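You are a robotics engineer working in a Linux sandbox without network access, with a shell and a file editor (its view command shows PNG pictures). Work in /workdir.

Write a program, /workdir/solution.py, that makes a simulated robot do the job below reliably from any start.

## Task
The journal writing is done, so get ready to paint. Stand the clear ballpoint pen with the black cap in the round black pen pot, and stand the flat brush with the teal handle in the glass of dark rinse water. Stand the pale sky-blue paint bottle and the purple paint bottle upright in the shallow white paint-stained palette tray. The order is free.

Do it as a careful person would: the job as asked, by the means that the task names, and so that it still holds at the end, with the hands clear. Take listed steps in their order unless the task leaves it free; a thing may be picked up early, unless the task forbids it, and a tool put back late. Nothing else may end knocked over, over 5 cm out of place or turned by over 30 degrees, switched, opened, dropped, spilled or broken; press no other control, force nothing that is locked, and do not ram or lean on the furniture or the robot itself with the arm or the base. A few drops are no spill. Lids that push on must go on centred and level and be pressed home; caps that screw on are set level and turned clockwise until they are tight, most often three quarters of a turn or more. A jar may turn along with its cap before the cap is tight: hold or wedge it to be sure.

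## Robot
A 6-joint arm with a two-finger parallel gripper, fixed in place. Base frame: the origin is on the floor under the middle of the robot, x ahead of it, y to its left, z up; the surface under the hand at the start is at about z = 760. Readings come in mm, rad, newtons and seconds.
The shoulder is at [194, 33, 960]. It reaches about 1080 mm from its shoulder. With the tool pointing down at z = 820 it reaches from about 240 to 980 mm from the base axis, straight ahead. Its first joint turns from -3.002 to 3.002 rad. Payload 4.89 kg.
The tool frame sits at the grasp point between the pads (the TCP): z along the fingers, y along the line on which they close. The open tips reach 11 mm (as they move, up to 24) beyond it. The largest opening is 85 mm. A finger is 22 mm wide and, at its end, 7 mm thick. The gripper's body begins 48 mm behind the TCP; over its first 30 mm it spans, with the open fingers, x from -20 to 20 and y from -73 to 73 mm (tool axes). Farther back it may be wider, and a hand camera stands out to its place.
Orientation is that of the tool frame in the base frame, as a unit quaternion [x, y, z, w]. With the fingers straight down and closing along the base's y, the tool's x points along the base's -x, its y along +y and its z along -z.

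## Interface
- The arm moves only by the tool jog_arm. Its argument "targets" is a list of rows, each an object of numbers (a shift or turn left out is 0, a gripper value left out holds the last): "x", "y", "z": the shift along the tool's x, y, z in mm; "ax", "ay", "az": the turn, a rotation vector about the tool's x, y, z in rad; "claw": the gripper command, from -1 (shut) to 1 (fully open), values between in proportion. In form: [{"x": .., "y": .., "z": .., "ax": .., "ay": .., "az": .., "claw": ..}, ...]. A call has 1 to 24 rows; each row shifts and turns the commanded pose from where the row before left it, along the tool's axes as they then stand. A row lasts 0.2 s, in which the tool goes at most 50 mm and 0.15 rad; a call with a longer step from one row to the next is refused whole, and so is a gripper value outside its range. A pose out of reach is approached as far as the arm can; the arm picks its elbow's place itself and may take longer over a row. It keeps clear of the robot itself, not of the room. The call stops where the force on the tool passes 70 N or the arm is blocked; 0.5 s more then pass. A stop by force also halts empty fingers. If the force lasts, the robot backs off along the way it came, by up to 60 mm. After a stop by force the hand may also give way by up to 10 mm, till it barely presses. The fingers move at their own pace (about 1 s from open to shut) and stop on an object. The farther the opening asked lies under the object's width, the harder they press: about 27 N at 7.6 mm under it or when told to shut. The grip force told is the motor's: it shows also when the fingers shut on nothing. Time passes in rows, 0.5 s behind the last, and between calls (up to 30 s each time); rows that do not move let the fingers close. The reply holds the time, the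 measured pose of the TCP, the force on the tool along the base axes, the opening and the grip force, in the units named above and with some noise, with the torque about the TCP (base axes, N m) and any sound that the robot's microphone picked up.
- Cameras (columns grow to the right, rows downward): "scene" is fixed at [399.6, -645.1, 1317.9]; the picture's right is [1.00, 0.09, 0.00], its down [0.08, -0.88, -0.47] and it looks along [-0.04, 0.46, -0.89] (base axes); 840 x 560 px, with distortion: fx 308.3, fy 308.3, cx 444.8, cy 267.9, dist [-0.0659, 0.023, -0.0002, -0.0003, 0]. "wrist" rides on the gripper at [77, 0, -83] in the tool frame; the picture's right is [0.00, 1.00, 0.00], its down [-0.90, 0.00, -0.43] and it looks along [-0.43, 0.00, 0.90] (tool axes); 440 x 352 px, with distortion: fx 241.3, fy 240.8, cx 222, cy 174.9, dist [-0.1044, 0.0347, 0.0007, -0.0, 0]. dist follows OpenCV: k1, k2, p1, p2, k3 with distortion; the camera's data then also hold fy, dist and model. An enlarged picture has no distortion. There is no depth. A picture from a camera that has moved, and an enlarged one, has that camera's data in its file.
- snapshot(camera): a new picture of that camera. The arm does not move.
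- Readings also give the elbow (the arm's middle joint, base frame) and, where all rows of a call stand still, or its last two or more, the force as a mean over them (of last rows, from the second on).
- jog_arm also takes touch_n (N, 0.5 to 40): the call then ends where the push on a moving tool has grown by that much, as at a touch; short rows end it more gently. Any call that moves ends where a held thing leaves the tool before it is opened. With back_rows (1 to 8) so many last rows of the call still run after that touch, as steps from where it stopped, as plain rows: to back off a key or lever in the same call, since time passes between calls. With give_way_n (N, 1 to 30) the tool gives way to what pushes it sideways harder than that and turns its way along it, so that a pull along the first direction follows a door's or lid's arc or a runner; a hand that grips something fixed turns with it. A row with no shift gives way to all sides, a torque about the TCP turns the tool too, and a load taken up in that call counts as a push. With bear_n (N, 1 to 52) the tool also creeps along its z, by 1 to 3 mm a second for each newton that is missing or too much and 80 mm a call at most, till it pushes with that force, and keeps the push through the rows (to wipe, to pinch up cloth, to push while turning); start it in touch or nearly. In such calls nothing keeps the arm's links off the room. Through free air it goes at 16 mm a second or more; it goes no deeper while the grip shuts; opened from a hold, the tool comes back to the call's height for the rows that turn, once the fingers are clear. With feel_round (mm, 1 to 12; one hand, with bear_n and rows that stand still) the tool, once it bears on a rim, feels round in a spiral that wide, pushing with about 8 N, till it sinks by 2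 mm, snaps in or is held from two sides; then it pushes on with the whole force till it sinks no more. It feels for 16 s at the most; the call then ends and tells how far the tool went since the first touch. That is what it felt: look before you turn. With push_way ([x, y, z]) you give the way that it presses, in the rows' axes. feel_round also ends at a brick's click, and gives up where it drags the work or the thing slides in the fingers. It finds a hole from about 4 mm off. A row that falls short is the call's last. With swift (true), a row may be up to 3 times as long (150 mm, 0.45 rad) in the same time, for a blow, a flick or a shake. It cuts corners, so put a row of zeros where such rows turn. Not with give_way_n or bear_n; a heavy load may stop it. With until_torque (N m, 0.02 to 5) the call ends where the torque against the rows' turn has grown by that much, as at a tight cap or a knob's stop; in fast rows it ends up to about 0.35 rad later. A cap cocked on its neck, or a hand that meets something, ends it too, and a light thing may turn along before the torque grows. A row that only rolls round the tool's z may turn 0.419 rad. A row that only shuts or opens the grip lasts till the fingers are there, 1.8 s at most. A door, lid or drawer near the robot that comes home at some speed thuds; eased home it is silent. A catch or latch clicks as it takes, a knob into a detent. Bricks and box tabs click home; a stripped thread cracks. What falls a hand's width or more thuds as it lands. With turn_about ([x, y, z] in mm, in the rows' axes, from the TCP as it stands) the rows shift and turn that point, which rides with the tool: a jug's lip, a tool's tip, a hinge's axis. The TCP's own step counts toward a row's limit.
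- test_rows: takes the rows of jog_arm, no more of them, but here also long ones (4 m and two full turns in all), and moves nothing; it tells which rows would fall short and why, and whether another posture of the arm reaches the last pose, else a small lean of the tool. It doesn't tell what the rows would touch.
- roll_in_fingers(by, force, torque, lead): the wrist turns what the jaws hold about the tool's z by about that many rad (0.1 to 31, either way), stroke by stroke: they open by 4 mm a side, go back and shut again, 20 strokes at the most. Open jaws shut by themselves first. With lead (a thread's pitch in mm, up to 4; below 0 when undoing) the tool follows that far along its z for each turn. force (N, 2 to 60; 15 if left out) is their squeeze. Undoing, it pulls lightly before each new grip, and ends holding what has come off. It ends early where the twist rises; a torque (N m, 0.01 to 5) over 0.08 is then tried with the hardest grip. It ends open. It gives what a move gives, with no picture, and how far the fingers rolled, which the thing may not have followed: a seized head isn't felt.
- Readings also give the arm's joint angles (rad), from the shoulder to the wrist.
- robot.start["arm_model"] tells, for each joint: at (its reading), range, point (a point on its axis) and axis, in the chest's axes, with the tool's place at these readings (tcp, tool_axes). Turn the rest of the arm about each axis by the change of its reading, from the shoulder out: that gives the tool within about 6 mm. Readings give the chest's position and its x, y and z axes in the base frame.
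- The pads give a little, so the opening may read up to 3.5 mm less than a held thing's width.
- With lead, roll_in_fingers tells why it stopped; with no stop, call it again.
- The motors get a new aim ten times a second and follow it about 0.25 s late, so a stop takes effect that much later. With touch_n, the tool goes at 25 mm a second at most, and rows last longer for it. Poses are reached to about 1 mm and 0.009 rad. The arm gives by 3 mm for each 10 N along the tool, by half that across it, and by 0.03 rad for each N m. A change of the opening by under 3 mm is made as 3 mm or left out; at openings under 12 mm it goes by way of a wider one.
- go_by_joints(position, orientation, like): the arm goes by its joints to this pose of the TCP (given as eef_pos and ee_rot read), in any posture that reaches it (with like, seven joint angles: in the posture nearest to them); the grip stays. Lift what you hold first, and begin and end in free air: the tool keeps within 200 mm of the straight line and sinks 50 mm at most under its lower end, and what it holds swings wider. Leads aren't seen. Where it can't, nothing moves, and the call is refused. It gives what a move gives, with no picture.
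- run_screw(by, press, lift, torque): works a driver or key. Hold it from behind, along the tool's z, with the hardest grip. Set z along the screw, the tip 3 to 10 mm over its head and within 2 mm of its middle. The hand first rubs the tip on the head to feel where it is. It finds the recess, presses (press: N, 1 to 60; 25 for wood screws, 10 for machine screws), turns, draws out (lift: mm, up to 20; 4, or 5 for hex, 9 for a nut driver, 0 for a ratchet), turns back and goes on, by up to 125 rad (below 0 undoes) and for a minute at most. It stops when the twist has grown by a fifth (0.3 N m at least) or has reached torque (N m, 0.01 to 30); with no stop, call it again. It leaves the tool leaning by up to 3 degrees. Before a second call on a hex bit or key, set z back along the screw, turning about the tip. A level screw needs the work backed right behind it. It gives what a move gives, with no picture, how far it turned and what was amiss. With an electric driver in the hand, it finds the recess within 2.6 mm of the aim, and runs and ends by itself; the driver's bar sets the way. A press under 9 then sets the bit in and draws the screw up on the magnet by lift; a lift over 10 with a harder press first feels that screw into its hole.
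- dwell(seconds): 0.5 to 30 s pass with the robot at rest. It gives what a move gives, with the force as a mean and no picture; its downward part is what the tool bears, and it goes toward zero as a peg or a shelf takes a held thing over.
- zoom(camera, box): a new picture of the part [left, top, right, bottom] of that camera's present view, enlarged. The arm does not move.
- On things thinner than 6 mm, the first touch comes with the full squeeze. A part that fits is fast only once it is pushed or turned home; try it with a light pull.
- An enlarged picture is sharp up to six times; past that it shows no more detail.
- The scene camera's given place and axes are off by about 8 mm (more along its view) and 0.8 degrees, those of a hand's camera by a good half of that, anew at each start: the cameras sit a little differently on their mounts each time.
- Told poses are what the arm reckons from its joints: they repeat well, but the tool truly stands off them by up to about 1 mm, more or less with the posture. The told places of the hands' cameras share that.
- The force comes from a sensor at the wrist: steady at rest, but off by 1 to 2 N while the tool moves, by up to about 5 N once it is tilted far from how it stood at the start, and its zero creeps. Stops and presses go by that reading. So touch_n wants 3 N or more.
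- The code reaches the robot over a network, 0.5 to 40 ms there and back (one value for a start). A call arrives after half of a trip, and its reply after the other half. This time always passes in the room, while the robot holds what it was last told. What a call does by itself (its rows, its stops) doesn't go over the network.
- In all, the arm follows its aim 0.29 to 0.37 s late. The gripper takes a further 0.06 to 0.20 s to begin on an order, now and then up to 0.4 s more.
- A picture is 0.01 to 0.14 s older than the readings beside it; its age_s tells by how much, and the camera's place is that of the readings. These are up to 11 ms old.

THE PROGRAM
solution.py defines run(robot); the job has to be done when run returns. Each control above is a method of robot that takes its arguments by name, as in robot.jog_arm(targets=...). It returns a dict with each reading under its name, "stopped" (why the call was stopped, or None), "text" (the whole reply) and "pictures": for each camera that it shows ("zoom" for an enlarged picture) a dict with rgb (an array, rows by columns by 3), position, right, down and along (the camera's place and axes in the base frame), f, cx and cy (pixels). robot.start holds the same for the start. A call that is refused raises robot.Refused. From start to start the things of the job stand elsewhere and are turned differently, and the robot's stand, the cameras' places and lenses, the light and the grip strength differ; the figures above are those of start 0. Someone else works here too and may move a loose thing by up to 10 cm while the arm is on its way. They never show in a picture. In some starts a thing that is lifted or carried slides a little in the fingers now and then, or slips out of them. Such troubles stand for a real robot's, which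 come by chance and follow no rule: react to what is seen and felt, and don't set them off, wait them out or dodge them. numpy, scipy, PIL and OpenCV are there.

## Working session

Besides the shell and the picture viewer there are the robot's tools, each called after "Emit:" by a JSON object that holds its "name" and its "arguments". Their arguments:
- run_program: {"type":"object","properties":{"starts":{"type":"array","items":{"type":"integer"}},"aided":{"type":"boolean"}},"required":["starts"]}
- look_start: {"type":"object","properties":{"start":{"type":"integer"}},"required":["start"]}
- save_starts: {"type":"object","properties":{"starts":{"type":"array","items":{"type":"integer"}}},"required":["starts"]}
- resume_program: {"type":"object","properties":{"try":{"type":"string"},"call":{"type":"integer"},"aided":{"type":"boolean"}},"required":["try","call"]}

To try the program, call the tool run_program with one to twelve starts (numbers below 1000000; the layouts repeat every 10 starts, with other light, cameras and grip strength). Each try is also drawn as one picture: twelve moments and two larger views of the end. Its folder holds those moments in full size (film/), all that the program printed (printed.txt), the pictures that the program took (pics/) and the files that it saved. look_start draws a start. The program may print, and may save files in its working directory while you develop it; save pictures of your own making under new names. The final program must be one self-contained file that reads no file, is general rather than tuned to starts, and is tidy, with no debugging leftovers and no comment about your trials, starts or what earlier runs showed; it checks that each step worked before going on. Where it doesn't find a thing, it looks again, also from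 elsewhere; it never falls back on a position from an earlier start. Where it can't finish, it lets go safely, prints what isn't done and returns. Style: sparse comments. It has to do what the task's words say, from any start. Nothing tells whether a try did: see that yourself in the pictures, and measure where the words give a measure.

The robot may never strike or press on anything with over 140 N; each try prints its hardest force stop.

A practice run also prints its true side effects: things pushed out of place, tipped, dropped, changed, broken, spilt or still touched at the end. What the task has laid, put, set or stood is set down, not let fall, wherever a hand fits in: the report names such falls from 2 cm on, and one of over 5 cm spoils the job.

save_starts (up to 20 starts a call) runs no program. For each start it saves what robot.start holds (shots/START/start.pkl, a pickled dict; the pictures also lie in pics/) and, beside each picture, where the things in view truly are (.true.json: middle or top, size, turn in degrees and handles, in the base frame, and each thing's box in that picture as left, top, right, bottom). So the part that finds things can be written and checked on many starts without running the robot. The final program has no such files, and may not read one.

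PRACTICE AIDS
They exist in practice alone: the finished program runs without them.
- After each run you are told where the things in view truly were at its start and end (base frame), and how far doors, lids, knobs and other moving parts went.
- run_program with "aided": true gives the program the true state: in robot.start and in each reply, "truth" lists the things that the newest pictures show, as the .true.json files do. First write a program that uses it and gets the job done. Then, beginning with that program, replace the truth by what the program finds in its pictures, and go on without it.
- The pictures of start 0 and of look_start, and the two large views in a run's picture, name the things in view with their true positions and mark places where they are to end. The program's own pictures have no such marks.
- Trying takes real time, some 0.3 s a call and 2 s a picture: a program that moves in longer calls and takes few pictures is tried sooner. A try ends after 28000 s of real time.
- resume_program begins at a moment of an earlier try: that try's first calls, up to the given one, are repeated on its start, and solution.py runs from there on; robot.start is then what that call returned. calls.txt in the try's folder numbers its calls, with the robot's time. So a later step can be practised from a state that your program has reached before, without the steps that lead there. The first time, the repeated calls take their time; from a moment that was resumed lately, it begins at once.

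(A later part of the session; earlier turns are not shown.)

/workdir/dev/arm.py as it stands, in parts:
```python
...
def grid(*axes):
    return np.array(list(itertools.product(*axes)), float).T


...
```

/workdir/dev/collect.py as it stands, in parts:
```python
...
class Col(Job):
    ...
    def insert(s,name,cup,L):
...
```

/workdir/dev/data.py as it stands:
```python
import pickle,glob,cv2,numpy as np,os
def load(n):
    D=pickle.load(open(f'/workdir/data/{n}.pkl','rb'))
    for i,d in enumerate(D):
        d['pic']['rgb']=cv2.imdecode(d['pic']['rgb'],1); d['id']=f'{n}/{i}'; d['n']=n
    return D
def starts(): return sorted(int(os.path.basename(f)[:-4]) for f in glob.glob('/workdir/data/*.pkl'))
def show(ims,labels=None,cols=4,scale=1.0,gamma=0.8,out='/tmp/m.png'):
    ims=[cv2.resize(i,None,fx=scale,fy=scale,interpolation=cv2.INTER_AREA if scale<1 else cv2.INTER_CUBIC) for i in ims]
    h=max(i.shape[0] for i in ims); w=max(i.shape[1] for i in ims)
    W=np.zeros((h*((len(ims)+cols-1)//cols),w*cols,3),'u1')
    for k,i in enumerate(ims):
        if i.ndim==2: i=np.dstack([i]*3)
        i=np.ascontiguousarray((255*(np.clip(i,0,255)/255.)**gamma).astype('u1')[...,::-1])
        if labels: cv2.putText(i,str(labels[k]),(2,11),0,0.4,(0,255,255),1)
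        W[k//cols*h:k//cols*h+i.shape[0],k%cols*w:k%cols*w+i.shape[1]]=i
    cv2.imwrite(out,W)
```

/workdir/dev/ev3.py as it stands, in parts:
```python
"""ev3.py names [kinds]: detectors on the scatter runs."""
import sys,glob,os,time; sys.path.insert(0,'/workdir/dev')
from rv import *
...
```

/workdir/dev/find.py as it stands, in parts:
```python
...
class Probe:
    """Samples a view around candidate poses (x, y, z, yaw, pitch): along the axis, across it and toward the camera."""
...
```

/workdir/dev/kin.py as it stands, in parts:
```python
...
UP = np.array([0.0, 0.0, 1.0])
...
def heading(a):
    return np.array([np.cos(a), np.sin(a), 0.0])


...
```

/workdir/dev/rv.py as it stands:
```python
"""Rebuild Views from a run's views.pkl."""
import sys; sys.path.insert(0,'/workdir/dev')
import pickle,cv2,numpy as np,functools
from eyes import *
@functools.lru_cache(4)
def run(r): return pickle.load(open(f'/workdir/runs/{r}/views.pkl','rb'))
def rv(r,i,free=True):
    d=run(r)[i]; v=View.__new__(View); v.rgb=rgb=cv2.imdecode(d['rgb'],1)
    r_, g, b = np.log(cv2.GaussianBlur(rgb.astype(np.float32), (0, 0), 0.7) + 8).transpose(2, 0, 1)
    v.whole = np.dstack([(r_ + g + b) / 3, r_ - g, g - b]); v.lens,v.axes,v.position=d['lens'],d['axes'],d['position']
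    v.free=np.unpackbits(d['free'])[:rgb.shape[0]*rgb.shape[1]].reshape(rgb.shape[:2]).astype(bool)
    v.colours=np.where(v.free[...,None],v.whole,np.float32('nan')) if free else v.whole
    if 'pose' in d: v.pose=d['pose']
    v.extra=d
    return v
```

View /tmp/m.png

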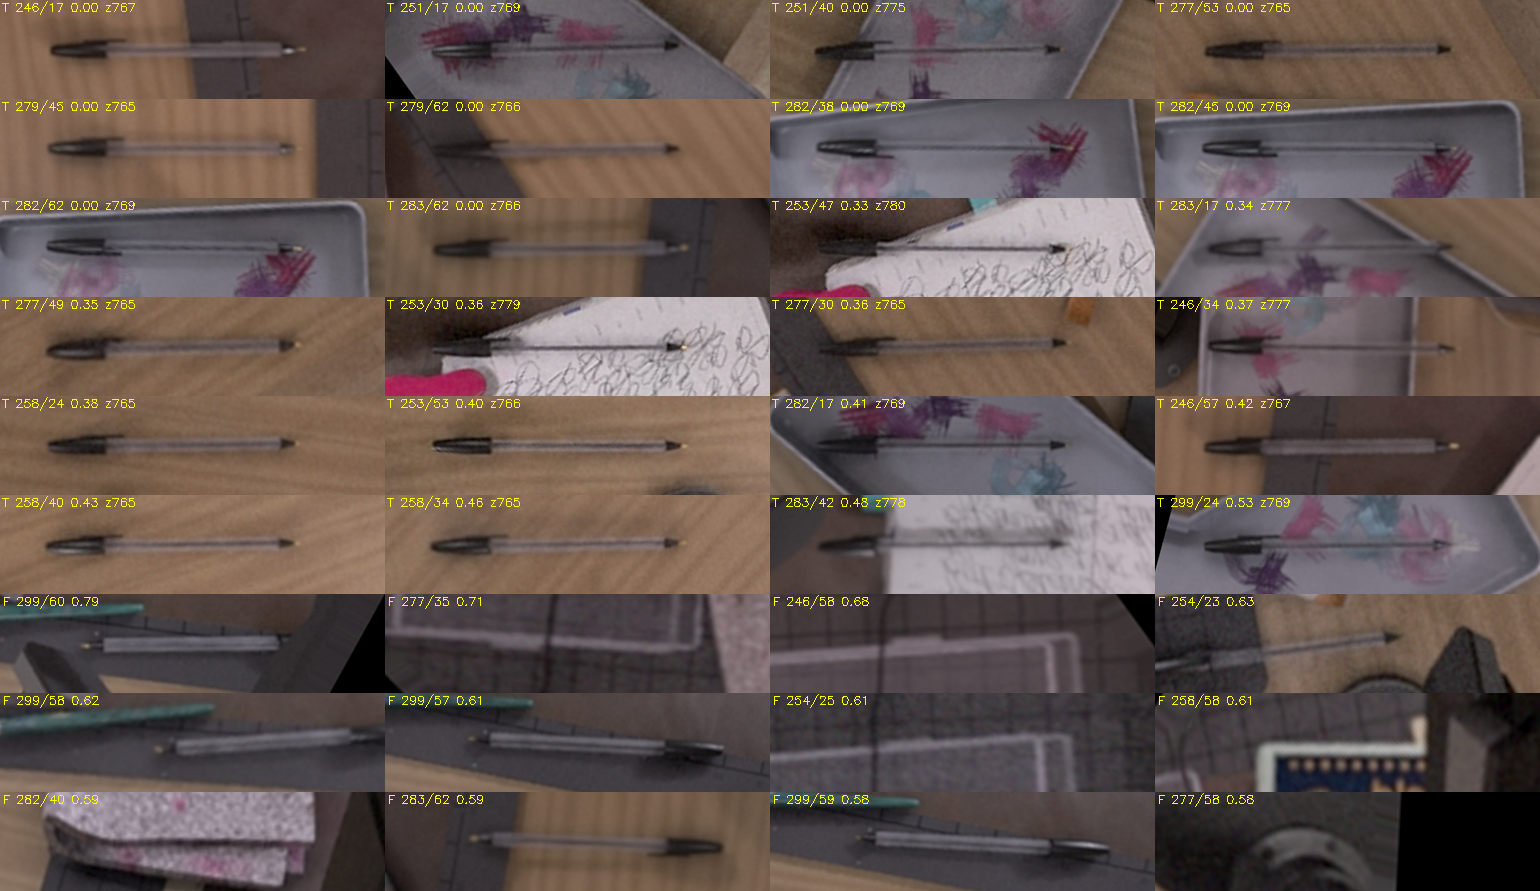

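```bash
cd /workdir/dev; cat > pen_fit.py <<'E'
import sys; sys.path.insert(0,'/workdir/dev')
from ev3 import *
np.set_printoptions(precision=2,suppress=True,linewidth=220)
R=[r for r in pickle.load(open('/tmp/ev3_pen.pkl','rb')) if r['near']]
AL=np.arange(-106,90,2.); AC=np.arange(-10,10.1,1.)
def patch(v,P): return Probe(v,P)(AL[:,None],AC)
def parts(c):
    s=np.clip(AC/16+.5,0,1); L,Rr=c[...,1:3].mean(-1,keepdims=True),c[...,-3:-1].mean(-1,keepdims=True); return L*(1-s)+Rr*s
al=np.zeros((len(AL),len(AC))); col=np.zeros((3,)+al.shape); col[0]=4.0; col[1]=.1
for a0,a1,w,a,b in ((-90,-58,4,1,3.3),(-56,58,3.5,.4,4.5),(-56,58,1,.8,4.0),(59,66,2,1,3.4)):
    m=(AL[:,None]>=a0)&(AL[:,None]<=a1)&(np.abs(AC)<=w); al[m]=a; col[0][m]=b
A=np.stack([1-al]*3); B=al*col; W=np.array([1,3,3])[:,None,None,None]
V=[rv(r['r'],r['i']) for r in R]; poses=[np.r_[r['t'][:4],0] for r in R]
for it in range(3):
    X=[]
    for k,v in enumerate(V):
        p=poses[k]; u=heading(p[3]); s=1/(1+it)
        a,b,c=grid(np.arange(-3,3.1,1.5)*s,np.arange(-3,3.1,.75)*s,np.arange(-.03,.031,.01)*s)
        P=p+np.c_[a[:,None]*u+b[:,None]*np.cross(UP,u),c,0*c]; o=patch(v,P); bg=parts(o)
        e=np.nanmean(np.minimum((W*(o-A[:,None]*bg-B[:,None]))**2,.3),(0,2,3)); j=e.argmin(); poses[k]=P[j]; X.append((o[:,j],bg[:,j]))
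    O,G=np.array(X).transpose(1,0,2,3,4); ok=np.isfinite(O+G).all((1,2,3)); O,G=O[ok],G[ok]
    A=((O-O.mean(0))*(G-G.mean(0))).mean(0)/G.var(0); B=O.mean(0)-A*G.mean(0)
pickle.dump([(r['r'],r['i'],p) for r,p in zip(R,poses)],open('/tmp/pen_poses.pkl','wb'))
print(len(O))
for nm,(a0,a1) in dict(capend=(-90,-84),cap=(-80,-60),clip=(-54,-46),barrel=(-40,54),cone=(60,64)).items():
    m=(AL>=a0)&(AL<=a1); o,g=[(z[:,:,m].mean(2)+z[:,:,m].mean(2)[...,::-1])[...,10:17]/2 for z in (O,G)]
    a=((o-o.mean(0))*(g-g.mean(0))).mean(0)/g.var(0); b=o.mean(0)-a*g.mean(0)
    print(nm)
    for ch in range(3): print('  alpha',1-a[ch],'colour',b[ch]/(1-a[ch]),'res',(o-a*g-b).std(0)[ch][[0,3]])
print('along',AL[5:12],1-A[0,5:12,10]); print('along',AL[-18:-6],(O-G)[:,0,-18:-6,10].mean(0),(O-G)[:,2,-18:-6,10].mean(0))
m=(AL>=-40)&(AL<=54); o=O[:,:,m].mean(2); g=G[:,:,m].mean(2)
for k in np.argsort(g[:,0,10])[::7]: print(g[k,:,10],'tube',o[k,:,10],'sleeve',(o[k,:,7]+o[k,:,13])/2,'cap',np.sort(O[k,0,13:23,7:14].ravel())[[17,35,52]])
E
python pen_fit.py 2>&1 | grep -v Warn
```

```text
90
capend
  alpha [0.94 0.93 0.86 0.64 0.33 0.11 0.02] colour [3.55 3.51 3.42 3.28 3.03 2.49 0.17] res [0.26 0.17]
  alpha [0.66 0.6  0.44 0.28 0.18 0.11 0.05] colour [ 0.05  0.06  0.07  0.09  0.08  0.03 -0.06] res [0.03 0.03]
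  alpha [0.74 0.68 0.5  0.33 0.21 0.15 0.09] colour [-0.05 -0.05 -0.05 -0.05 -0.05 -0.05 -0.05] res [0.02 0.02]
cap
  alpha [0.72 0.79 0.93 1.   0.87 0.58 0.29] colour [3.3  3.34 3.39 3.37 3.31 3.23 3.13] res [0.22 0.24]
  alpha [0.73 0.7  0.61 0.45 0.28 0.17 0.12] colour [0.06 0.06 0.06 0.07 0.08 0.09 0.08] res [0.03 0.04]
  alpha [0.88 0.86 0.78 0.62 0.42 0.26 0.16] colour [-0.03 -0.03 -0.03 -0.03 -0.03 -0.02 -0.01] res [0.02 0.03]
clip
  alpha [0.91 0.85 0.73 0.64 0.58 0.5  0.35] colour [4.09 4.12 4.18 4.2  4.1  3.91 3.73] res [0.12 0.12]
  alpha [0.49 0.48 0.45 0.39 0.27 0.13 0.03] colour [ 0.03  0.03  0.03  0.02  0.01 -0.01 -0.17] res [0.02 0.02]
  alpha [0.73 0.72 0.67 0.59 0.46 0.29 0.13] colour [-0.07 -0.07 -0.07 -0.07 -0.07 -0.08 -0.1 ] res [0.02 0.02]
barrel
  alpha [0.85 0.77 0.62 0.48 0.36 0.23 0.11] colour [4.24 4.29 4.41 4.52 4.53 4.46 4.3 ] res [0.1  0.07]
  alpha [0.48 0.46 0.41 0.33 0.23 0.12 0.05] colour [0.05 0.05 0.04 0.03 0.03 0.02 0.01] res [0.02 0.01]
  alpha [0.69 0.67 0.61 0.5  0.37 0.22 0.1 ] colour [-0.08 -0.08 -0.07 -0.07 -0.08 -0.09 -0.12] res [0.02 0.01]
cone
  alpha [1.04 0.89 0.55 0.25 0.09 0.04 0.03] colour [3.65 3.63 3.57 3.41 3.09 2.95 3.22] res [0.26 0.1 ]
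  alpha [ 0.31  0.28  0.23  0.14  0.05 -0.01 -0.03] colour [ 0.17  0.16  0.14  0.1  -0.    0.89  0.27] res [0.05 0.02]
  alpha [0.32 0.29 0.25 0.2  0.13 0.07 0.03] colour [-0.02 -0.01  0.    0.01  0.02  0.04  0.12] res [0.05 0.02]
along [-96. -94. -92. -90. -88. -86. -84.] [0.17 0.62 1.02 1.03 0.96 0.9  0.85]
along [54. 56. 58. 60. 62. 64. 66. 68. 70. 72. 74. 76.] [ 0.   -0.13 -0.46 -0.67 -0.63 -0.53 -0.27  0.02  0.07  0.02 -0.01  0.  ] [-0.14 -0.14 -0.12 -0.08 -0.05  0.    0.06  0.08  0.07  0.04  0.01  0.  ]
[3.46 0.24 0.03] tube [ 4.17  0.11 -0.04] sleeve [ 4.03  0.14 -0.03] cap [3.06 3.16 3.29]
[ 3.78  0.06 -0.1 ] tube [ 4.24  0.05 -0.1 ] sleeve [ 4.23  0.04 -0.1 ] cap [3.02 3.06 3.14]
[3.85 0.24 0.1 ] tube [ 4.18  0.17 -0.01] sleeve [4.2  0.18 0.02] cap [3.17 3.31 3.39]
[4.16 0.21 0.18] tube [ 4.17  0.12 -0.01] sleeve [4.32 0.14 0.05] cap [3.34 3.54 3.7 ]
[4.23 0.28 0.27] tube [4.07 0.18 0.04] sleeve [4.25 0.2  0.1 ] cap [3.04 3.12 3.24]
[4.28 0.24 0.24] tube [4.17 0.13 0.01] sleeve [4.36 0.16 0.08] cap [3.18 3.28 3.41]
[4.3  0.26 0.25] tube [4.32 0.15 0.03] sleeve [4.39 0.18 0.09] cap [3.18 3.2  3.3 ]
[4.34 0.29 0.28] tube [4.26 0.17 0.02] sleeve [4.39 0.2  0.09] cap [3.2  3.26 3.34]
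[ 4.38  0.03 -0.1 ] tube [ 4.39  0.03 -0.1 ] sleeve [ 4.35  0.03 -0.1 ] cap [3.38 3.59 3.73]
[4.42 0.27 0.27] tube [4.29 0.16 0.03] sleeve [4.53 0.19 0.1 ] cap [3.34 3.45 3.61]
[4.45 0.21 0.18] tube [4.32 0.14 0.01] sleeve [4.55 0.15 0.06] cap [3.32 3.77 3.98]
[4.48 0.22 0.21] tube [ 4.35  0.12 -0.03] sleeve [4.54 0.15 0.05] cap [3.67 3.79 4.04]
[ 4.86  0.05 -0.05] tube [ 4.46  0.07 -0.07] sleeve [ 4.69  0.06 -0.05] cap [3.48 3.66 4.04]
```

```bash
cd /workdir/dev; ls; wc -l kin.py arm.py view.py calib.py find.py hold.py eyes.py job.py; cat find.py
```

```text
__pycache__
aided.py
arm.py
arm_old.py
arm_v2.py
build.py
calib.py
collect.py
data.py
devrun.py
ev.py
ev2.py
ev3.py
eyes.py
find.py
harness.py
hold.py
job.py
job_v2.py
kin.py
mast.pkl
mc.py
mont.py
mounts.pkl
p_drop.py
p_drop2.py
p_held.py
p_scatter.py
pen_fit.py
pv.py
pv2.py
rv.py
simple.py
vd.py
view.py
   63 kin.py
  197 arm.py
   58 view.py
   53 calib.py
  310 find.py
   44 hold.py
  189 eyes.py
  305 job.py
 1219 total
from view import *

TURN = 2 * np.pi


def ramp(x, zero, one):
    return np.clip((x - zero) / (one - zero), 0, 1)


def band(x, low, high, soft):
    return ramp(x, low - soft, low) * ramp(x, high + soft, high)


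def share(values, least=0.5):
    """Per candidate, the mean over the points in sight; it fades where too few of them are."""
    values = values.reshape(len(values), -1)
    seen = np.isfinite(values)
    return np.where(seen, values, 0).sum(1) / np.maximum(seen.sum(1), least * values.shape[1])


def gold(c):
    return ramp(c[2], 0.16, 0.36) * band(c[1], 0.15, 0.38, 0.1)


def sky_blue(c):
    return band(c[1], -0.24, -0.06, 0.08) * band(c[2], -0.25, -0.06, 0.06) * ramp(c[0], 3.7, 4.2)


def purple(c):
    return ramp(-c[2], 0.14, 0.3) * band(c[1] / np.maximum(-c[2], 0.1), 0.45, 1.15, 0.3)


def pink(c):
    return ramp(c[1], 0.3, 0.55) * ramp(c[1] / np.maximum(-c[2], 0.1), 1.1, 1.5) * ramp(-c[2], 0.1, 0.2)


def teal(c):
    return ramp(c[1], 0.04, -0.12) * band(c[2], -0.04, 0.2, 0.07)


def orange(c):
    return ramp(c[1], 0.26, 0.38) * ramp(c[2], 0.15, 0.35)


def grey(c):
    return band(c[1], 0.0, 0.14, 0.1) * band(c[2], -0.16, 0.02, 0.12)


def unlike(a, b):
    return np.sqrt((a[0] - b[0]) ** 2 + 9 * (a[1] - b[1]) ** 2 + 9 * (a[2] - b[2]) ** 2)


def ridge(middle, left, right):
    """How far a colour stands out the same way from both its neighbours."""
    a, b = middle - left, middle - right
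    return np.sqrt(np.maximum(a[0] * b[0] + 9 * (a[1] * b[1] + a[2] * b[2]), 0))


def axis_of(poses):
    yaw, pitch = poses[..., 3], poses[..., 4]
    return np.stack([np.cos(yaw) * np.cos(pitch), np.sin(yaw) * np.cos(pitch), np.sin(pitch)], -1)


class Probe:
    """Samples a view around candidate poses (x, y, z, yaw, pitch): along the axis, across it and toward the camera."""

    def __init__(self, view, poses, flat=False):
        self.view, self.origin = view, poses[:, None, :3]
        axis = axis_of(poses)
        self.sight = unit(view.position - poses[:, :3])
        across = unit(np.cross(UP if flat else self.sight + 1e-4, axis))
        self.frame = np.stack([axis, across, np.cross(axis, across)], 1)

    def __call__(self, along, across=0.0, out=0.0):
        local = np.stack(np.broadcast_arrays(along, across, out), -1)
        points = self.origin + local.reshape(-1, 3) @ self.frame
        return self.view.sample(points).reshape(3, -1, *local.shape[:-1])

    def around(self, along, radius, angles):
        return self(along, radius * np.sin(angles), radius * np.cos(angles))


def circle(n):
    return (np.arange(n) + 0.5) * TURN / n


def column(*values):
    return np.array(values, float)[:, None]


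FRONT = np.radians([-50, -25, 0, 25, 50])


def rate_standing(view, poses, paint):
    """A bottle upright, placed by the middle of its cap: sticker in a gold ring, gold side, coloured shoulder."""
    at = Probe(view, poses)
    top, side = ramp(at.sight[:, 2], 0.25, 0.7), ramp(at.sight[:, 2], 1.0, 0.85)
    sticker = at.around(10.5, column(3, 7.5), circle(8))
    ring = at.around(10.5, 11.8, circle(16))
    rim = share(ramp(ring[2] - share(sticker[2], 0.1)[:, None], 0.08, 0.35) * ramp(ring[2], 0.0, 0.15))
    cap = share(gold(at.around(column(-7, 0, 7), 13.5, FRONT)))
    shoulder = share(paint(at.around(column(-13.5, -17, -21), column(14.5, 16.5, 17.5), FRONT)))
    colour = (top * share(paint(sticker)) + side * shoulder) / (top + side)
    return np.sqrt(colour * (top * rim ** 2 + side * cap) / (top + side))


def rate_lying(view, poses, paint):
    at = Probe(view, poses)
    cap = share(gold(at.around(column(38, 45, 52), 13.5, FRONT)))
    shoulder = share(paint(at.around(column(31, 27, 23), column(14.5, 16.5, 17.5), FRONT)))
    foot = share(paint(at.around(column(-38.5, -42), 17.5, FRONT)))
    along, sides = column(-35, -20, -5, 10, 22), np.array([-1, 1])
    outside = at(along, 22 * sides)
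    outline = share(ramp(unlike(at(along, 14 * sides), outside), 0.1, 0.5) * (1 - paint(outside)))
    return (cap * shoulder * (0.2 + 0.8 * foot) * outline) ** 0.4


def rate_brush(view, poses):
    at = Probe(view, poses)
    along = np.linspace(-94, 35, 12)
    middle = at(along[:, None], np.array([-1.2, 1.2]))
    redder = np.fmin(at(along, -9)[1], at(along, 9)[1])[..., None] - middle[1]
    handle = share(teal(middle) * ramp(redder, 0.0, 0.3))
    collar = share(teal(at(np.array([28, 32, 36]))))
    metal = at(np.array([43, 48, 56, 66]))
    ferrule = share((1 - teal(metal)) * ramp(metal[2], 0.25, 0.12))
    bristles = share(orange(at(column(84, 90, 96), np.array([-2, 2]))))
    end = 1 - share(teal(at(np.array([-104, -110, -118]))))
    return np.sqrt(handle * ferrule * end) * (0.65 + 0.15 * collar + 0.2 * bristles)


def rate_pen(view, poses):
    at = Probe(view, poses)
    along = np.linspace(-50, 52, 10)
    barrel = (at(along, -2) + at(along, 2)) / 2
    left, right = at(along, -11), at(along, 11)
    level = share(barrel[0], 0.1)[:, None]
    near = at(along, -7), at(along, 7)
    line = np.minimum(ridge(barrel, *near), ridge(barrel, left, right))
    even = ramp(np.abs(barrel[0] - level), 0.6, 0.2) * ramp(unlike(left, right), 1.0, 0.4) * band(level, 3.6, 4.4, 0.3)
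    clear = share(ramp(line, 0.08, 0.35) * grey(barrel) * even, 0.7)
    along = np.array([-86, -78, -70, -64, -59])
    cap = at(along[:, None], np.array([-3.5, -1.2, 1.2, 3.5]))
    dark = cap[0].min(-1)
    beside = (at(along, -10)[0] + at(along, 10)[0]) / 2
    broad = ramp(level - np.sort(cap[0], -1)[..., 2], -0.1, 0.3)
    black = share(ramp(level - dark, 0.1, 0.55) * ramp(beside - dark, -0.15, 0.25) * grey(cap.mean(-1)) * (0.4 + 0.6 * broad))
    joint = share(ramp(at(np.array([-53.5, 54]))[0] - at(np.array([-58.5, 60]))[0], 0.0, 0.45))
    along = np.array([-112, -103, 82, 92])
    ends = 1 - share(ramp(ridge(at(along), at(along, -7.5), at(along, 7.5)), 0.15, 0.4), 1)
    return np.sqrt(clear * black * ends) * (0.75 + 0.25 * joint)


def rate_leaning_pen(view, poses):
    at = Probe(view, poses)
    along = np.linspace(-88, -66, 5)
    dark = at(along[:, None], np.array([-2.5, 0, 2.5]))[0].min(-1)
    cap = share(ramp(np.minimum(at(along, -10)[0], at(along, 10)[0]) - dark, 0.0, 0.4))
    along = np.linspace(-42, 48, 10)
    barrel = (at(along, -2) + at(along, 2)) / 2
    return np.sqrt(cap) * share(ramp(ridge(barrel, at(along, -7), at(along, 7)), 0.05, 0.25) * grey(barrel))


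def rate_leaning_brush(view, poses):
    at = Probe(view, poses)
    along = np.linspace(-92, 25, 12)
    middle = at(along)
    handle = share(teal(middle) * ramp(np.fmax(at(along, -9)[1], at(along, 9)[1]) - middle[1], 0.0, 0.2))
    return handle * (1 - 0.7 * share(teal(at(np.array([-112, -120, -128])))))


def rim_line(view, poses, radius, gap):
    """Colours on a level circle and just beside it, as the camera sees it: inner, on, outer."""
    turn = circle(24)
    out = np.stack([np.cos(turn), np.sin(turn), 0 * turn], -1)
    points = poses[:, None, :3] + radius * out
    aside = unit(np.cross(np.cross(UP, out), view.position - points))
    return [view.sample(points + k * gap * aside) for k in (-1, 0, 1)]


def dull(c):
    return ramp(c[2], 0.16, 0.06) * band(c[0], 3.1, 4.15, 0.35) * band(c[1], 0, 0.2, 0.08)


def stained(c):
    return ramp(np.abs(c[1] - 0.07), 0.06, 0.18) * ramp(c[2], 0.08, 0.0)


def rate_pot(view, poses):
    at = Probe(view, poses)
    inner, rim, outer = rim_line(view, poses, 39, 4.5)
    line = ramp(unlike(rim, outer), 0.08, 0.5) * (0.4 + 0.6 * ramp(ridge(rim, inner, outer), 0.05, 0.3))
    line = share(line * ramp(rim[0], 4.6, 4.2) * band(rim[1], 0, 0.25, 0.1), 0.7)
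    floor = at.around(-90, column(10, 22, 31), circle(8))
    even = ramp(np.abs(floor[0] - share(floor[0], 0.1)[:, None, None]), 0.6, 0.25)
    return line * np.sqrt(share(dull(floor) * even))


def rate_glass(view, poses):
    at = Probe(view, poses)
    water = at.around(-30, column(10, 22, 30), circle(12))[0]
    shore = at.around(-30, 36, circle(12))[0]
    black = share(np.maximum(ramp(water, 3.3, 2.8), 0.6 * ramp(water, 4.7, 5.0)), 0.7)
    edge = share(ramp(shore - water[:, -1], 0.15, 0.8), 0.7)
    inner, rim, outer = rim_line(view, poses, 37.5, 3.5)
    line = share(ramp(unlike(rim, outer), 0.05, 0.5), 0.7)
    return black * np.sqrt(edge * line)


def rate_flanks(view, poses, radius, depths):
    """A dark upright vessel seen from close beside it: both its edges stand out."""
    at = Probe(view, poses)
    edge = radius / np.sqrt(max(1 - (radius / np.linalg.norm((view.position - poses[:, :3].mean(0))[:2])) ** 2, 0.3))
    sides = []
    for s in (-1, 1):
        inner, outer = (at(-column(*depths), s * (edge + np.array(offsets))).mean(-1) for offsets in ((-3, -5, -7, -9), (4, 6, 8)))
        sides.append(share(ramp(unlike(inner, outer), 0.1, 0.4) * ramp(inner[0], 4.4, 4.1)))
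    return np.sqrt(sides[0] * sides[1])


def rate_tray(view, poses):
    at = Probe(view, poses, flat=True)
    ends, sides = np.linspace(-50, 50, 6), np.linspace(-100, 100, 9)
    edges = []
    for s in (-1, 1):
        for inner, outer in ((at(s * 113, ends), at(s * 121, ends)), (at(sides, s * 63), at(sides, s * 71))):
            edges.append(share(ramp(unlike(inner, outer), 0.12, 0.6) * grey(inner), 0.3))
    edges = np.sort(edges, 0)
    floor = at(np.linspace(-95, 95, 9)[:, None], np.array([-48, 48]), -13)
    pale = share(grey(floor) * ramp(floor[0], 3.6, 4.1) * ramp(floor[2], 0.02, -0.03), 0.3)
    stains = share(stained(at(np.linspace(-70, 70, 12)[:, None], np.linspace(-28, 28, 5), -13)), 0.3)
    return (0.1 * edges[0] + 0.3 * edges[1:].sum(0)) * np.sqrt(pale * ramp(stains, -0.04, 0.15))


def blur(x, along, across=None):
    return cv2.blur(np.nan_to_num(x), (across or along, along))


def flanks(c, cells):
    return np.roll(c, cells, -1), np.roll(c, -cells, -1)


class Model:
    """How to find one kind of thing: a quick hint over a plane through one of its parts, then a rating of poses."""

    def __init__(self, rate, height, hint, step, seeds, turns=0, part=0.0):
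        self.rate, self.height, self.hint, self.step = rate, DESK + height, hint, step
        self.seeds, self.turns, self.part = seeds, turns, part

    def guesses(self, view, middle, reach):
        span = np.arange(-reach, reach + 1, self.step, dtype=np.float32)
        poses, hints = [], []
        for yaw in circle(self.turns or 1) / 2:
            plane = np.r_[middle[:2], self.height] + span[:, None, None] * heading(yaw) + span[:, None] * heading(yaw + TURN / 4)
            hint = np.nan_to_num(self.hint(view.sample(plane if self.turns else plane + self.part * UP))).ravel()
            hint[(span[:, None] ** 2 + span ** 2).ravel() > reach ** 2] = 0
            keep = np.flatnonzero(hint > 0.15)
            for angles in [(yaw, 0), (yaw + np.pi, 0)] if self.turns else [(0, TURN / 4)]:
                poses.append(np.c_[plane.reshape(-1, 3)[keep], np.tile(angles, (len(keep), 1))])
                hints.append(hint[keep])
        poses = np.concatenate(poses)[np.argsort(-np.concatenate(hints))[:self.seeds]]
        poses[:, :2] -= self.part * axis_of(poses)[:, :2]
        return poses

    def search(self, view, middle, reach, most=1):
        """The best distinct (score, pose) within reach of a place."""
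        poses = self.guesses(view, middle, reach)
        scores = self.rate(view, poses) if len(poses) else []
        found = []
        while len(found) < most + 2 and len(poses) and scores.max() > 0.1:
            start = poses[scores.argmax()]
            found.append(self.refine(view, start))
            apart = np.linalg.norm(poses[:, :2] - start[:2], axis=1) > 25
            poses, scores = poses[apart], scores[apart]
        return sorted(found, key=lambda f: -f[0])[:most]

    def refine(self, view, pose):
        spread = np.array([2.5 * self.step, self.step, 3 / self.turns] if self.turns else [self.step, self.step, 0])
        for draw in np.random.default_rng(0).normal(size=(7, 150, 3)):
            u = heading(pose[3])
            steps = np.r_[draw, -draw] * spread
            poses = pose + steps @ [[u[0], u[1], 0, 0, 0], [-u[1], u[0], 0, 0, 0], [0, 0, 0, 1, 0]]
            scores = self.rate(view, poses)
            elite = np.argsort(-scores)[:30]
            pose = poses[elite].mean(0)
            spread = 0.3 * spread + 0.8 * steps[elite].std(0)
        return float(scores[elite].mean()), pose


def standing_bottle(paint):
    return Model(lambda view, poses: rate_standing(view, poses, paint), 91.5,
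                 lambda c: np.sqrt((blur(gold(c), 9) + 0.1) * ramp(blur(paint(c), 13), 0, 0.15)), 3, 3000)


def lying_bottle(paint):
    return Model(lambda view, poses: rate_lying(view, poses, paint), 20,
                 lambda c: np.sqrt(blur(paint(c), 3, 5) * blur(ramp(c[2], 0.25, 0.4), 11, 5)), 4, 6000, 18, 27)


PAINTS = {'blue': sky_blue, 'purple': purple, 'pink': pink}
MODELS = {
    'tray': Model(rate_tray, 17, lambda c: blur(grey(c) * ramp(c[0], 3.6, 4.1) + stained(c), 33, 19)
                  * ramp(blur(stained(c), 21, 9), 0, 0.15), 7, 8000, 30),
    'glass': Model(rate_glass, 80, lambda c: blur(ramp(c[0], 3.3, 2.8), 13), 4, 5000, part=-30),
    'pot': Model(rate_pot, 97, lambda c: blur(dull(c), 15) - 0.3, 3, 15000, part=-90),
    'brush': Model(rate_brush, 6, lambda c: blur(teal(c) * ramp(np.fmin(*flanks(c[1], 3)) - c[1], 0, 0.3), 41, 1), 3, 2000, 45, -30),
    'pen': Model(rate_pen, 8, lambda c: blur(grey(c) * ramp(ridge(c, *flanks(c, 3)), 0.08, 0.35), 37, 1), 3, 12000, 60),
    **{name: standing_bottle(paint) for name, paint in PAINTS.items()},
    **{'lying ' + name: lying_bottle(paint) for name, paint in PAINTS.items()},
}
```

```bash
cd /workdir/dev; cat view.py eyes.py
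```

```text
from arm import *
import cv2


def hand_outline(width):
    """Balls (x, y, z, radius in tool axes) that cover what the hand hides from its camera."""
    h = width / 2
    end = TIP_REACH - 13 * (width / FULL_OPEN) ** 2.5
    pads = [(x, s * (h + 4), end - back, 6) for s in (-1, 1) for x in (-7, 0, 7) for back in range(3, 40, 5)]
    links = [(x, s * y, z, r) for s in (-1, 1) for x, y, z, r in (
        (5, h + 9, end - 42, 13), (5, h + 15, end - 52, 16), (5, 0.6 * h + 30, -50, 20), (5, 0.5 * h + 12, -55, 16))]
    return pads + links + [(3, y, -71, 27) for y in (-18, 0, 18)]


class View:
    """An undistorted picture of the hand camera, its colours as log brightness, redness and yellowness."""

    def __init__(self, picture, pose, width, load=()):
        pad = 24
        h, w = picture['rgb'].shape[:2]
        lens = np.array([[picture['f'], 0, picture['cx']], [0, picture.get('fy', picture['f']), picture['cy']], [0, 0, 1]])
        self.lens = lens + [[0, 0, pad], [0, 0, pad], [0, 0, 0]]
        u, v = cv2.initUndistortRectifyMap(lens, np.array(picture.get('dist', np.zeros(5)), float), None, self.lens,
                                           (w + 2 * pad, h + 2 * pad), cv2.CV_32FC1)
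        self.inside = (u > 0) & (u < w - 1) & (v > 0) & (v < h - 1)
        rgb = cv2.remap(picture['rgb'], u, v, cv2.INTER_CUBIC, borderMode=cv2.BORDER_REPLICATE)
        self.rgb = rgb
        r, g, b = np.log(cv2.GaussianBlur(rgb.astype(np.float32), (0, 0), 0.7) + 8).transpose(2, 0, 1)
        self.whole = np.dstack([(r + g + b) / 3, r - g, g - b])
        self.told = np.array([picture[k] for k in ('right', 'down', 'along')]), np.array(picture['position'])
        self.pose, self.hidden = pose, np.array([*hand_outline(width), *load])
        self.remount(np.zeros(6))

    def remount(self, mount):
        """Applies a correction (shift, turn) to the told place of the camera."""
        axes, position = self.told
        self.axes = Rot.from_rotvec(mount[3:]).as_matrix() @ axes
        self.position = position + mount[:3] @ axes
        h, w = self.inside.shape
        rays = self.rays(np.stack(np.meshgrid(np.arange(0, w, 4) + 1.5, np.arange(0, h, 4) + 1.5), -1)) @ self.axes
        balls = self.pose[0] + self.hidden[:, :3] @ self.pose[1].T - self.position
        clear = (rays @ balls.T < np.sqrt(np.maximum(np.sum(balls ** 2, 1) - self.hidden[:, 3] ** 2, 0))).all(-1)
        self.free = self.inside & (cv2.resize(clear.astype(np.float32), (w, h)) > 0.8)
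        self.colours = np.where(self.free[..., None], self.whole, np.float32('nan'))

    def rays(self, pixels):
        """Directions in the camera's axes."""
        return unit(np.concatenate([pixels, np.ones_like(pixels[..., :1])], -1) @ np.linalg.inv(self.lens).T)

    def project(self, points):
        q = (points - self.position).reshape(-1, 3).astype(np.float32) @ (self.lens @ self.axes).T.astype(np.float32)
        return (q[:, :2] / np.maximum(q[:, 2:], 1)).reshape(*points.shape[:-1], 2)

    def sample(self, points):
        """Colours at points in the room, channel first; NaN where out of sight."""
        pixels = self.project(points).reshape(len(points), -1, 2)
        colours = cv2.remap(self.colours, pixels, None, cv2.INTER_LINEAR, borderValue=(np.nan,) * 3)
        return np.moveaxis(colours, -1, 0).reshape(3, *points.shape[:-1])
from hold import *
from calib import Mount

CAMERA = np.array([77.0, 0.0, -83.0])
SURE = {'tray': 0.8, 'glass': 0.62, 'pot': 0.62, 'brush': 0.8, 'pen': 0.85, 'blue': 0.7, 'purple': 0.7, 'pink': 0.7}
LIKELY = {'tray': 0.72, 'glass': 0.54, 'pot': 0.54, 'brush': 0.62, 'pen': 0.6, 'blue': 0.55, 'purple': 0.55}
RADII = {'glass': 39, 'pot': 41, 'blue': 17.5, 'purple': 17.5, 'pink': 17.5}


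def apart(a, b):
    return np.linalg.norm(a[:2] - b[:2])


def upright(pose):
    return pose[4] > 1


def models_of(name):
    return [MODELS[key] for key in (name, 'lying ' + name) if key in MODELS]


class Eyes:
    """Finds things with the hand camera and keeps track of where they were last seen."""

    def __init__(self, robot, arm):
        self.robot, self.arm = robot, arm
        self.mount = Mount()
        self.known, self.leaning, self.overview = {}, {}, []

    def posts(self, without=None):
        posts = []
        for name, pose in self.known.items():
            if name == without or (self.arm.load and name == self.arm.load.name):
                continue
            u, w = heading(pose[3]), heading(pose[3] + TURN / 4)
            if name == 'tray':
                rim = [a * u + s * 66 * w for s in (-1, 1) for a in range(-112, 113, 14)]
                rim += [s * 116 * u + a * w for s in (-1, 1) for a in range(-56, 57, 14)]
                posts += [(*(pose[:3] + at)[:2], 3, pose[2] + 1) for at in rim]
            elif name in RADII and upright(pose):
                posts.append((*pose[:2], RADII[name], pose[2] + (10.5 if name in PAINTS else 1)))
            elif name in PAINTS:
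                posts += [(*(pose[:3] + a * u)[:2], 17.5, pose[2] + 18) for a in (-30, -10, 15, 40)]
        for pose in self.leaning.values():
            posts += [(x, y, 12, z + 8) for x, y, z in pose[:3] - column(25, 50, 75, 100) * axis_of(pose)]
        return posts

    def middle(self):
        """A place well within the desk."""
        return np.mean([pose[:2] for pose in self.known.values()] or [self.arm.p[:2]], 0)

    def shoot(self):
        self.arm.stay()
        picture = self.robot.snapshot(camera='wrist')['pictures']['wrist']
        view = View(picture, self.arm.measured(), self.arm.width, self.arm.load.balls if self.arm.load else ())
        if len(self.mount.marks) < 22 and not self.arm.load:
            self.mount.add(view)
            self.mount.solve()
        view.remount(self.mount.correction)
        return view

    def look_at(self, spot, yaw=None, slant=0.0, distance=305.0):
        """A picture with the spot in its clear part, from straight above or as near to the slant as the arm allows."""
        load, posts = self.arm.load, self.posts()
        tilts = load.tilt + np.array([-0.4, -0.2, 0]) if load and load.name in PAINTS else np.radians(np.arange(-38, 45, 8))
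        yaws, tilts, sides = grid(circle(24), tilts, (-0.3, 0.3) if load else (0,))
        R = tool_axes(yaws, tilts)
        sight = np.einsum('nij,nj->ni', R, unit(np.c_[np.full(len(R), -0.25), sides, np.ones(len(R))]))
        level = {tilt: self.arm.height_over(posts, tool_axes(0.0, tilt)) for tilt in set(tilts)}
        lowest = np.array([level[tilt] for tilt in tilts]) + (R @ CAMERA)[:, 2] - spot[2]
        stops = spot[:3] - R @ CAMERA + sight * (np.maximum(DESK + distance - spot[2], lowest) / sight[:, 2])[:, None]
        cost = 4 * np.abs(tilts + 0.245 - slant) + (0 if yaw is None else 1.5 * np.abs(wrap(yaws - yaw)))
        if load:
            cost += np.linalg.norm(stops[:, :2] - self.middle(), axis=1) / 120
        self.arm.go_best(stops[:, None], R, cost, posts, self.arm.width if load else FULL_OPEN)
        return self.shoot()

    def sweep(self, shift=0.0):
        """Pictures of all that lies within reach."""
        views = []
        inner = [(az, 400, -0.05) for az in (-85, -45, -5, 35, 75)]
        outer = [(az, 770, 0.2) for az in (70, 42, 14, -14, -42, -70)]
        for az, radius, slant in inner + outer:
            az = np.radians(az) + shift
            spot = self.arm.chain.base * [1, 1, 0] + radius * heading(az) + DESK * UP
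            try:
                views.append(self.look_at(spot, az, slant, 440))
            except Dropped:
                raise
            except Trouble:
                continue
        return views

    def begin(self):
        """Surveys the desk, then pictures its busiest part from all sides to settle the camera's mount."""
        self.overview = self.sweep()
        if not self.mount.points:
            return
        points = np.array(self.mount.points)
        crowd = (np.linalg.norm(points[:, None, :2] - points[:, :2], axis=-1) < 120).sum(1)
        spot = self.arm.easy_reach(np.r_[points[crowd.argmax(), :2], DESK])
        yaw = angles_of(self.arm.R)[0]
        for turn, slant in ((0, 0.3), (1.6, 0.0), (3.1, 0.3), (4.7, 0.0)):
            self.look_at(spot, yaw + turn, slant, 280)
        for view in self.overview:
            view.remount(self.mount.correction)

    def sightings(self, name, view, middle=None, reach=None, most=1):
        if middle is None:
            reach = view.position[2] - DESK
            middle = view.position + 0.5 * reach * view.axes[2]
        found = [f for model in models_of(name) for f in model.search(view, middle, reach, most)]
        return sorted(found, key=lambda f: -f[0])

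    def note_neighbours(self, view, spot):
        for name in RADII:
            for score, pose in MODELS[name].search(view, spot, 220):
                if score > SURE[name] + 0.05:
                    self.known[name] = pose

    def examine(self, name, spot):
        """Looks closely at a place, if need be again from other sides; returns the best (score, pose, view)."""
        best, yaw = (0.0, None, None), None
        for slant in (0.0, 0.0, 0.3, -0.25):
            view = self.look_at(spot, yaw, slant)
            self.note_neighbours(view, spot)
            found = self.sightings(name, view, spot, 170)
            if not found or found[0][0] < 0.42:
                if yaw is not None:
                    break
            else:
                score, pose = found[0]
                centred, spot = apart(pose, spot) < 50, pose
                if not centred:
                    continue
                best = max(best, (score, pose, view), key=lambda b: b[0])
                if score > SURE[name]:
                    break
            yaw = angles_of(self.arm.R)[0] + 1.6
        return best

    def leads(self, name):
        """Ever wider guesses at where a thing is, as batches of places."""
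        def ranked(views):
            found = [f for view in views for f in self.sightings(name, view, most=2)]
            return [pose for score, pose in sorted(found, key=lambda f: -f[0]) if score > 0.35]

        if name in self.known:
            last = self.known[name]
            yield [last]
            yaw = angles_of(self.arm.R)[0]
            yield ranked([self.look_at(self.arm.easy_reach(last), yaw + turn, 0, 450) for turn in (0, np.pi)])
        else:
            yield ranked(self.overview)
        for shift in (0.25, 0.0):
            yield ranked(self.sweep(shift))

    def locate(self, name):
        """Finds a thing anew; returns its pose and the picture that shows it."""
        best = (0.0, None, None)
        for batch, places in enumerate(self.leads(name)):
            tried = []
            for place in places:
                if len(tried) < 4 and best[0] < SURE[name] and all(apart(place, other) > 45 for other in tried):
                    tried.append(place)
                    try:
                        best = max(best, self.examine(name, place), key=lambda b: b[0])
                    except Dropped:
                        raise
                    except Trouble:
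                        continue
            expected = batch == 0 and name in self.known and best[0] and apart(best[1], places[0]) < 10
            if best[0] > (LIKELY if batch or expected else SURE)[name]:
                self.known[name] = best[1]
                return best[1:]
        self.known.pop(name, None)
        raise Trouble(f'the {name} was not found')

    def rate_again(self, name, rate):
        """From where the hand is: how well the thing shows where it was."""
        offsets = np.pad(grid(range(-4, 5, 2), range(-4, 5, 2)).T, ((0, 0), (0, 3)))
        return rate(self.shoot(), self.known[name] + offsets).max()

    def follow_up(self, name, least):
        """From where the hand is: the thing's pose if it is still about where it was, else None."""
        pose = self.known[name]
        model = models_of(name)[name in PAINTS and not upright(pose)]
        score, now = model.refine(self.shoot(), pose)
        return now if score > least and apart(now, pose) < 14 else None
```

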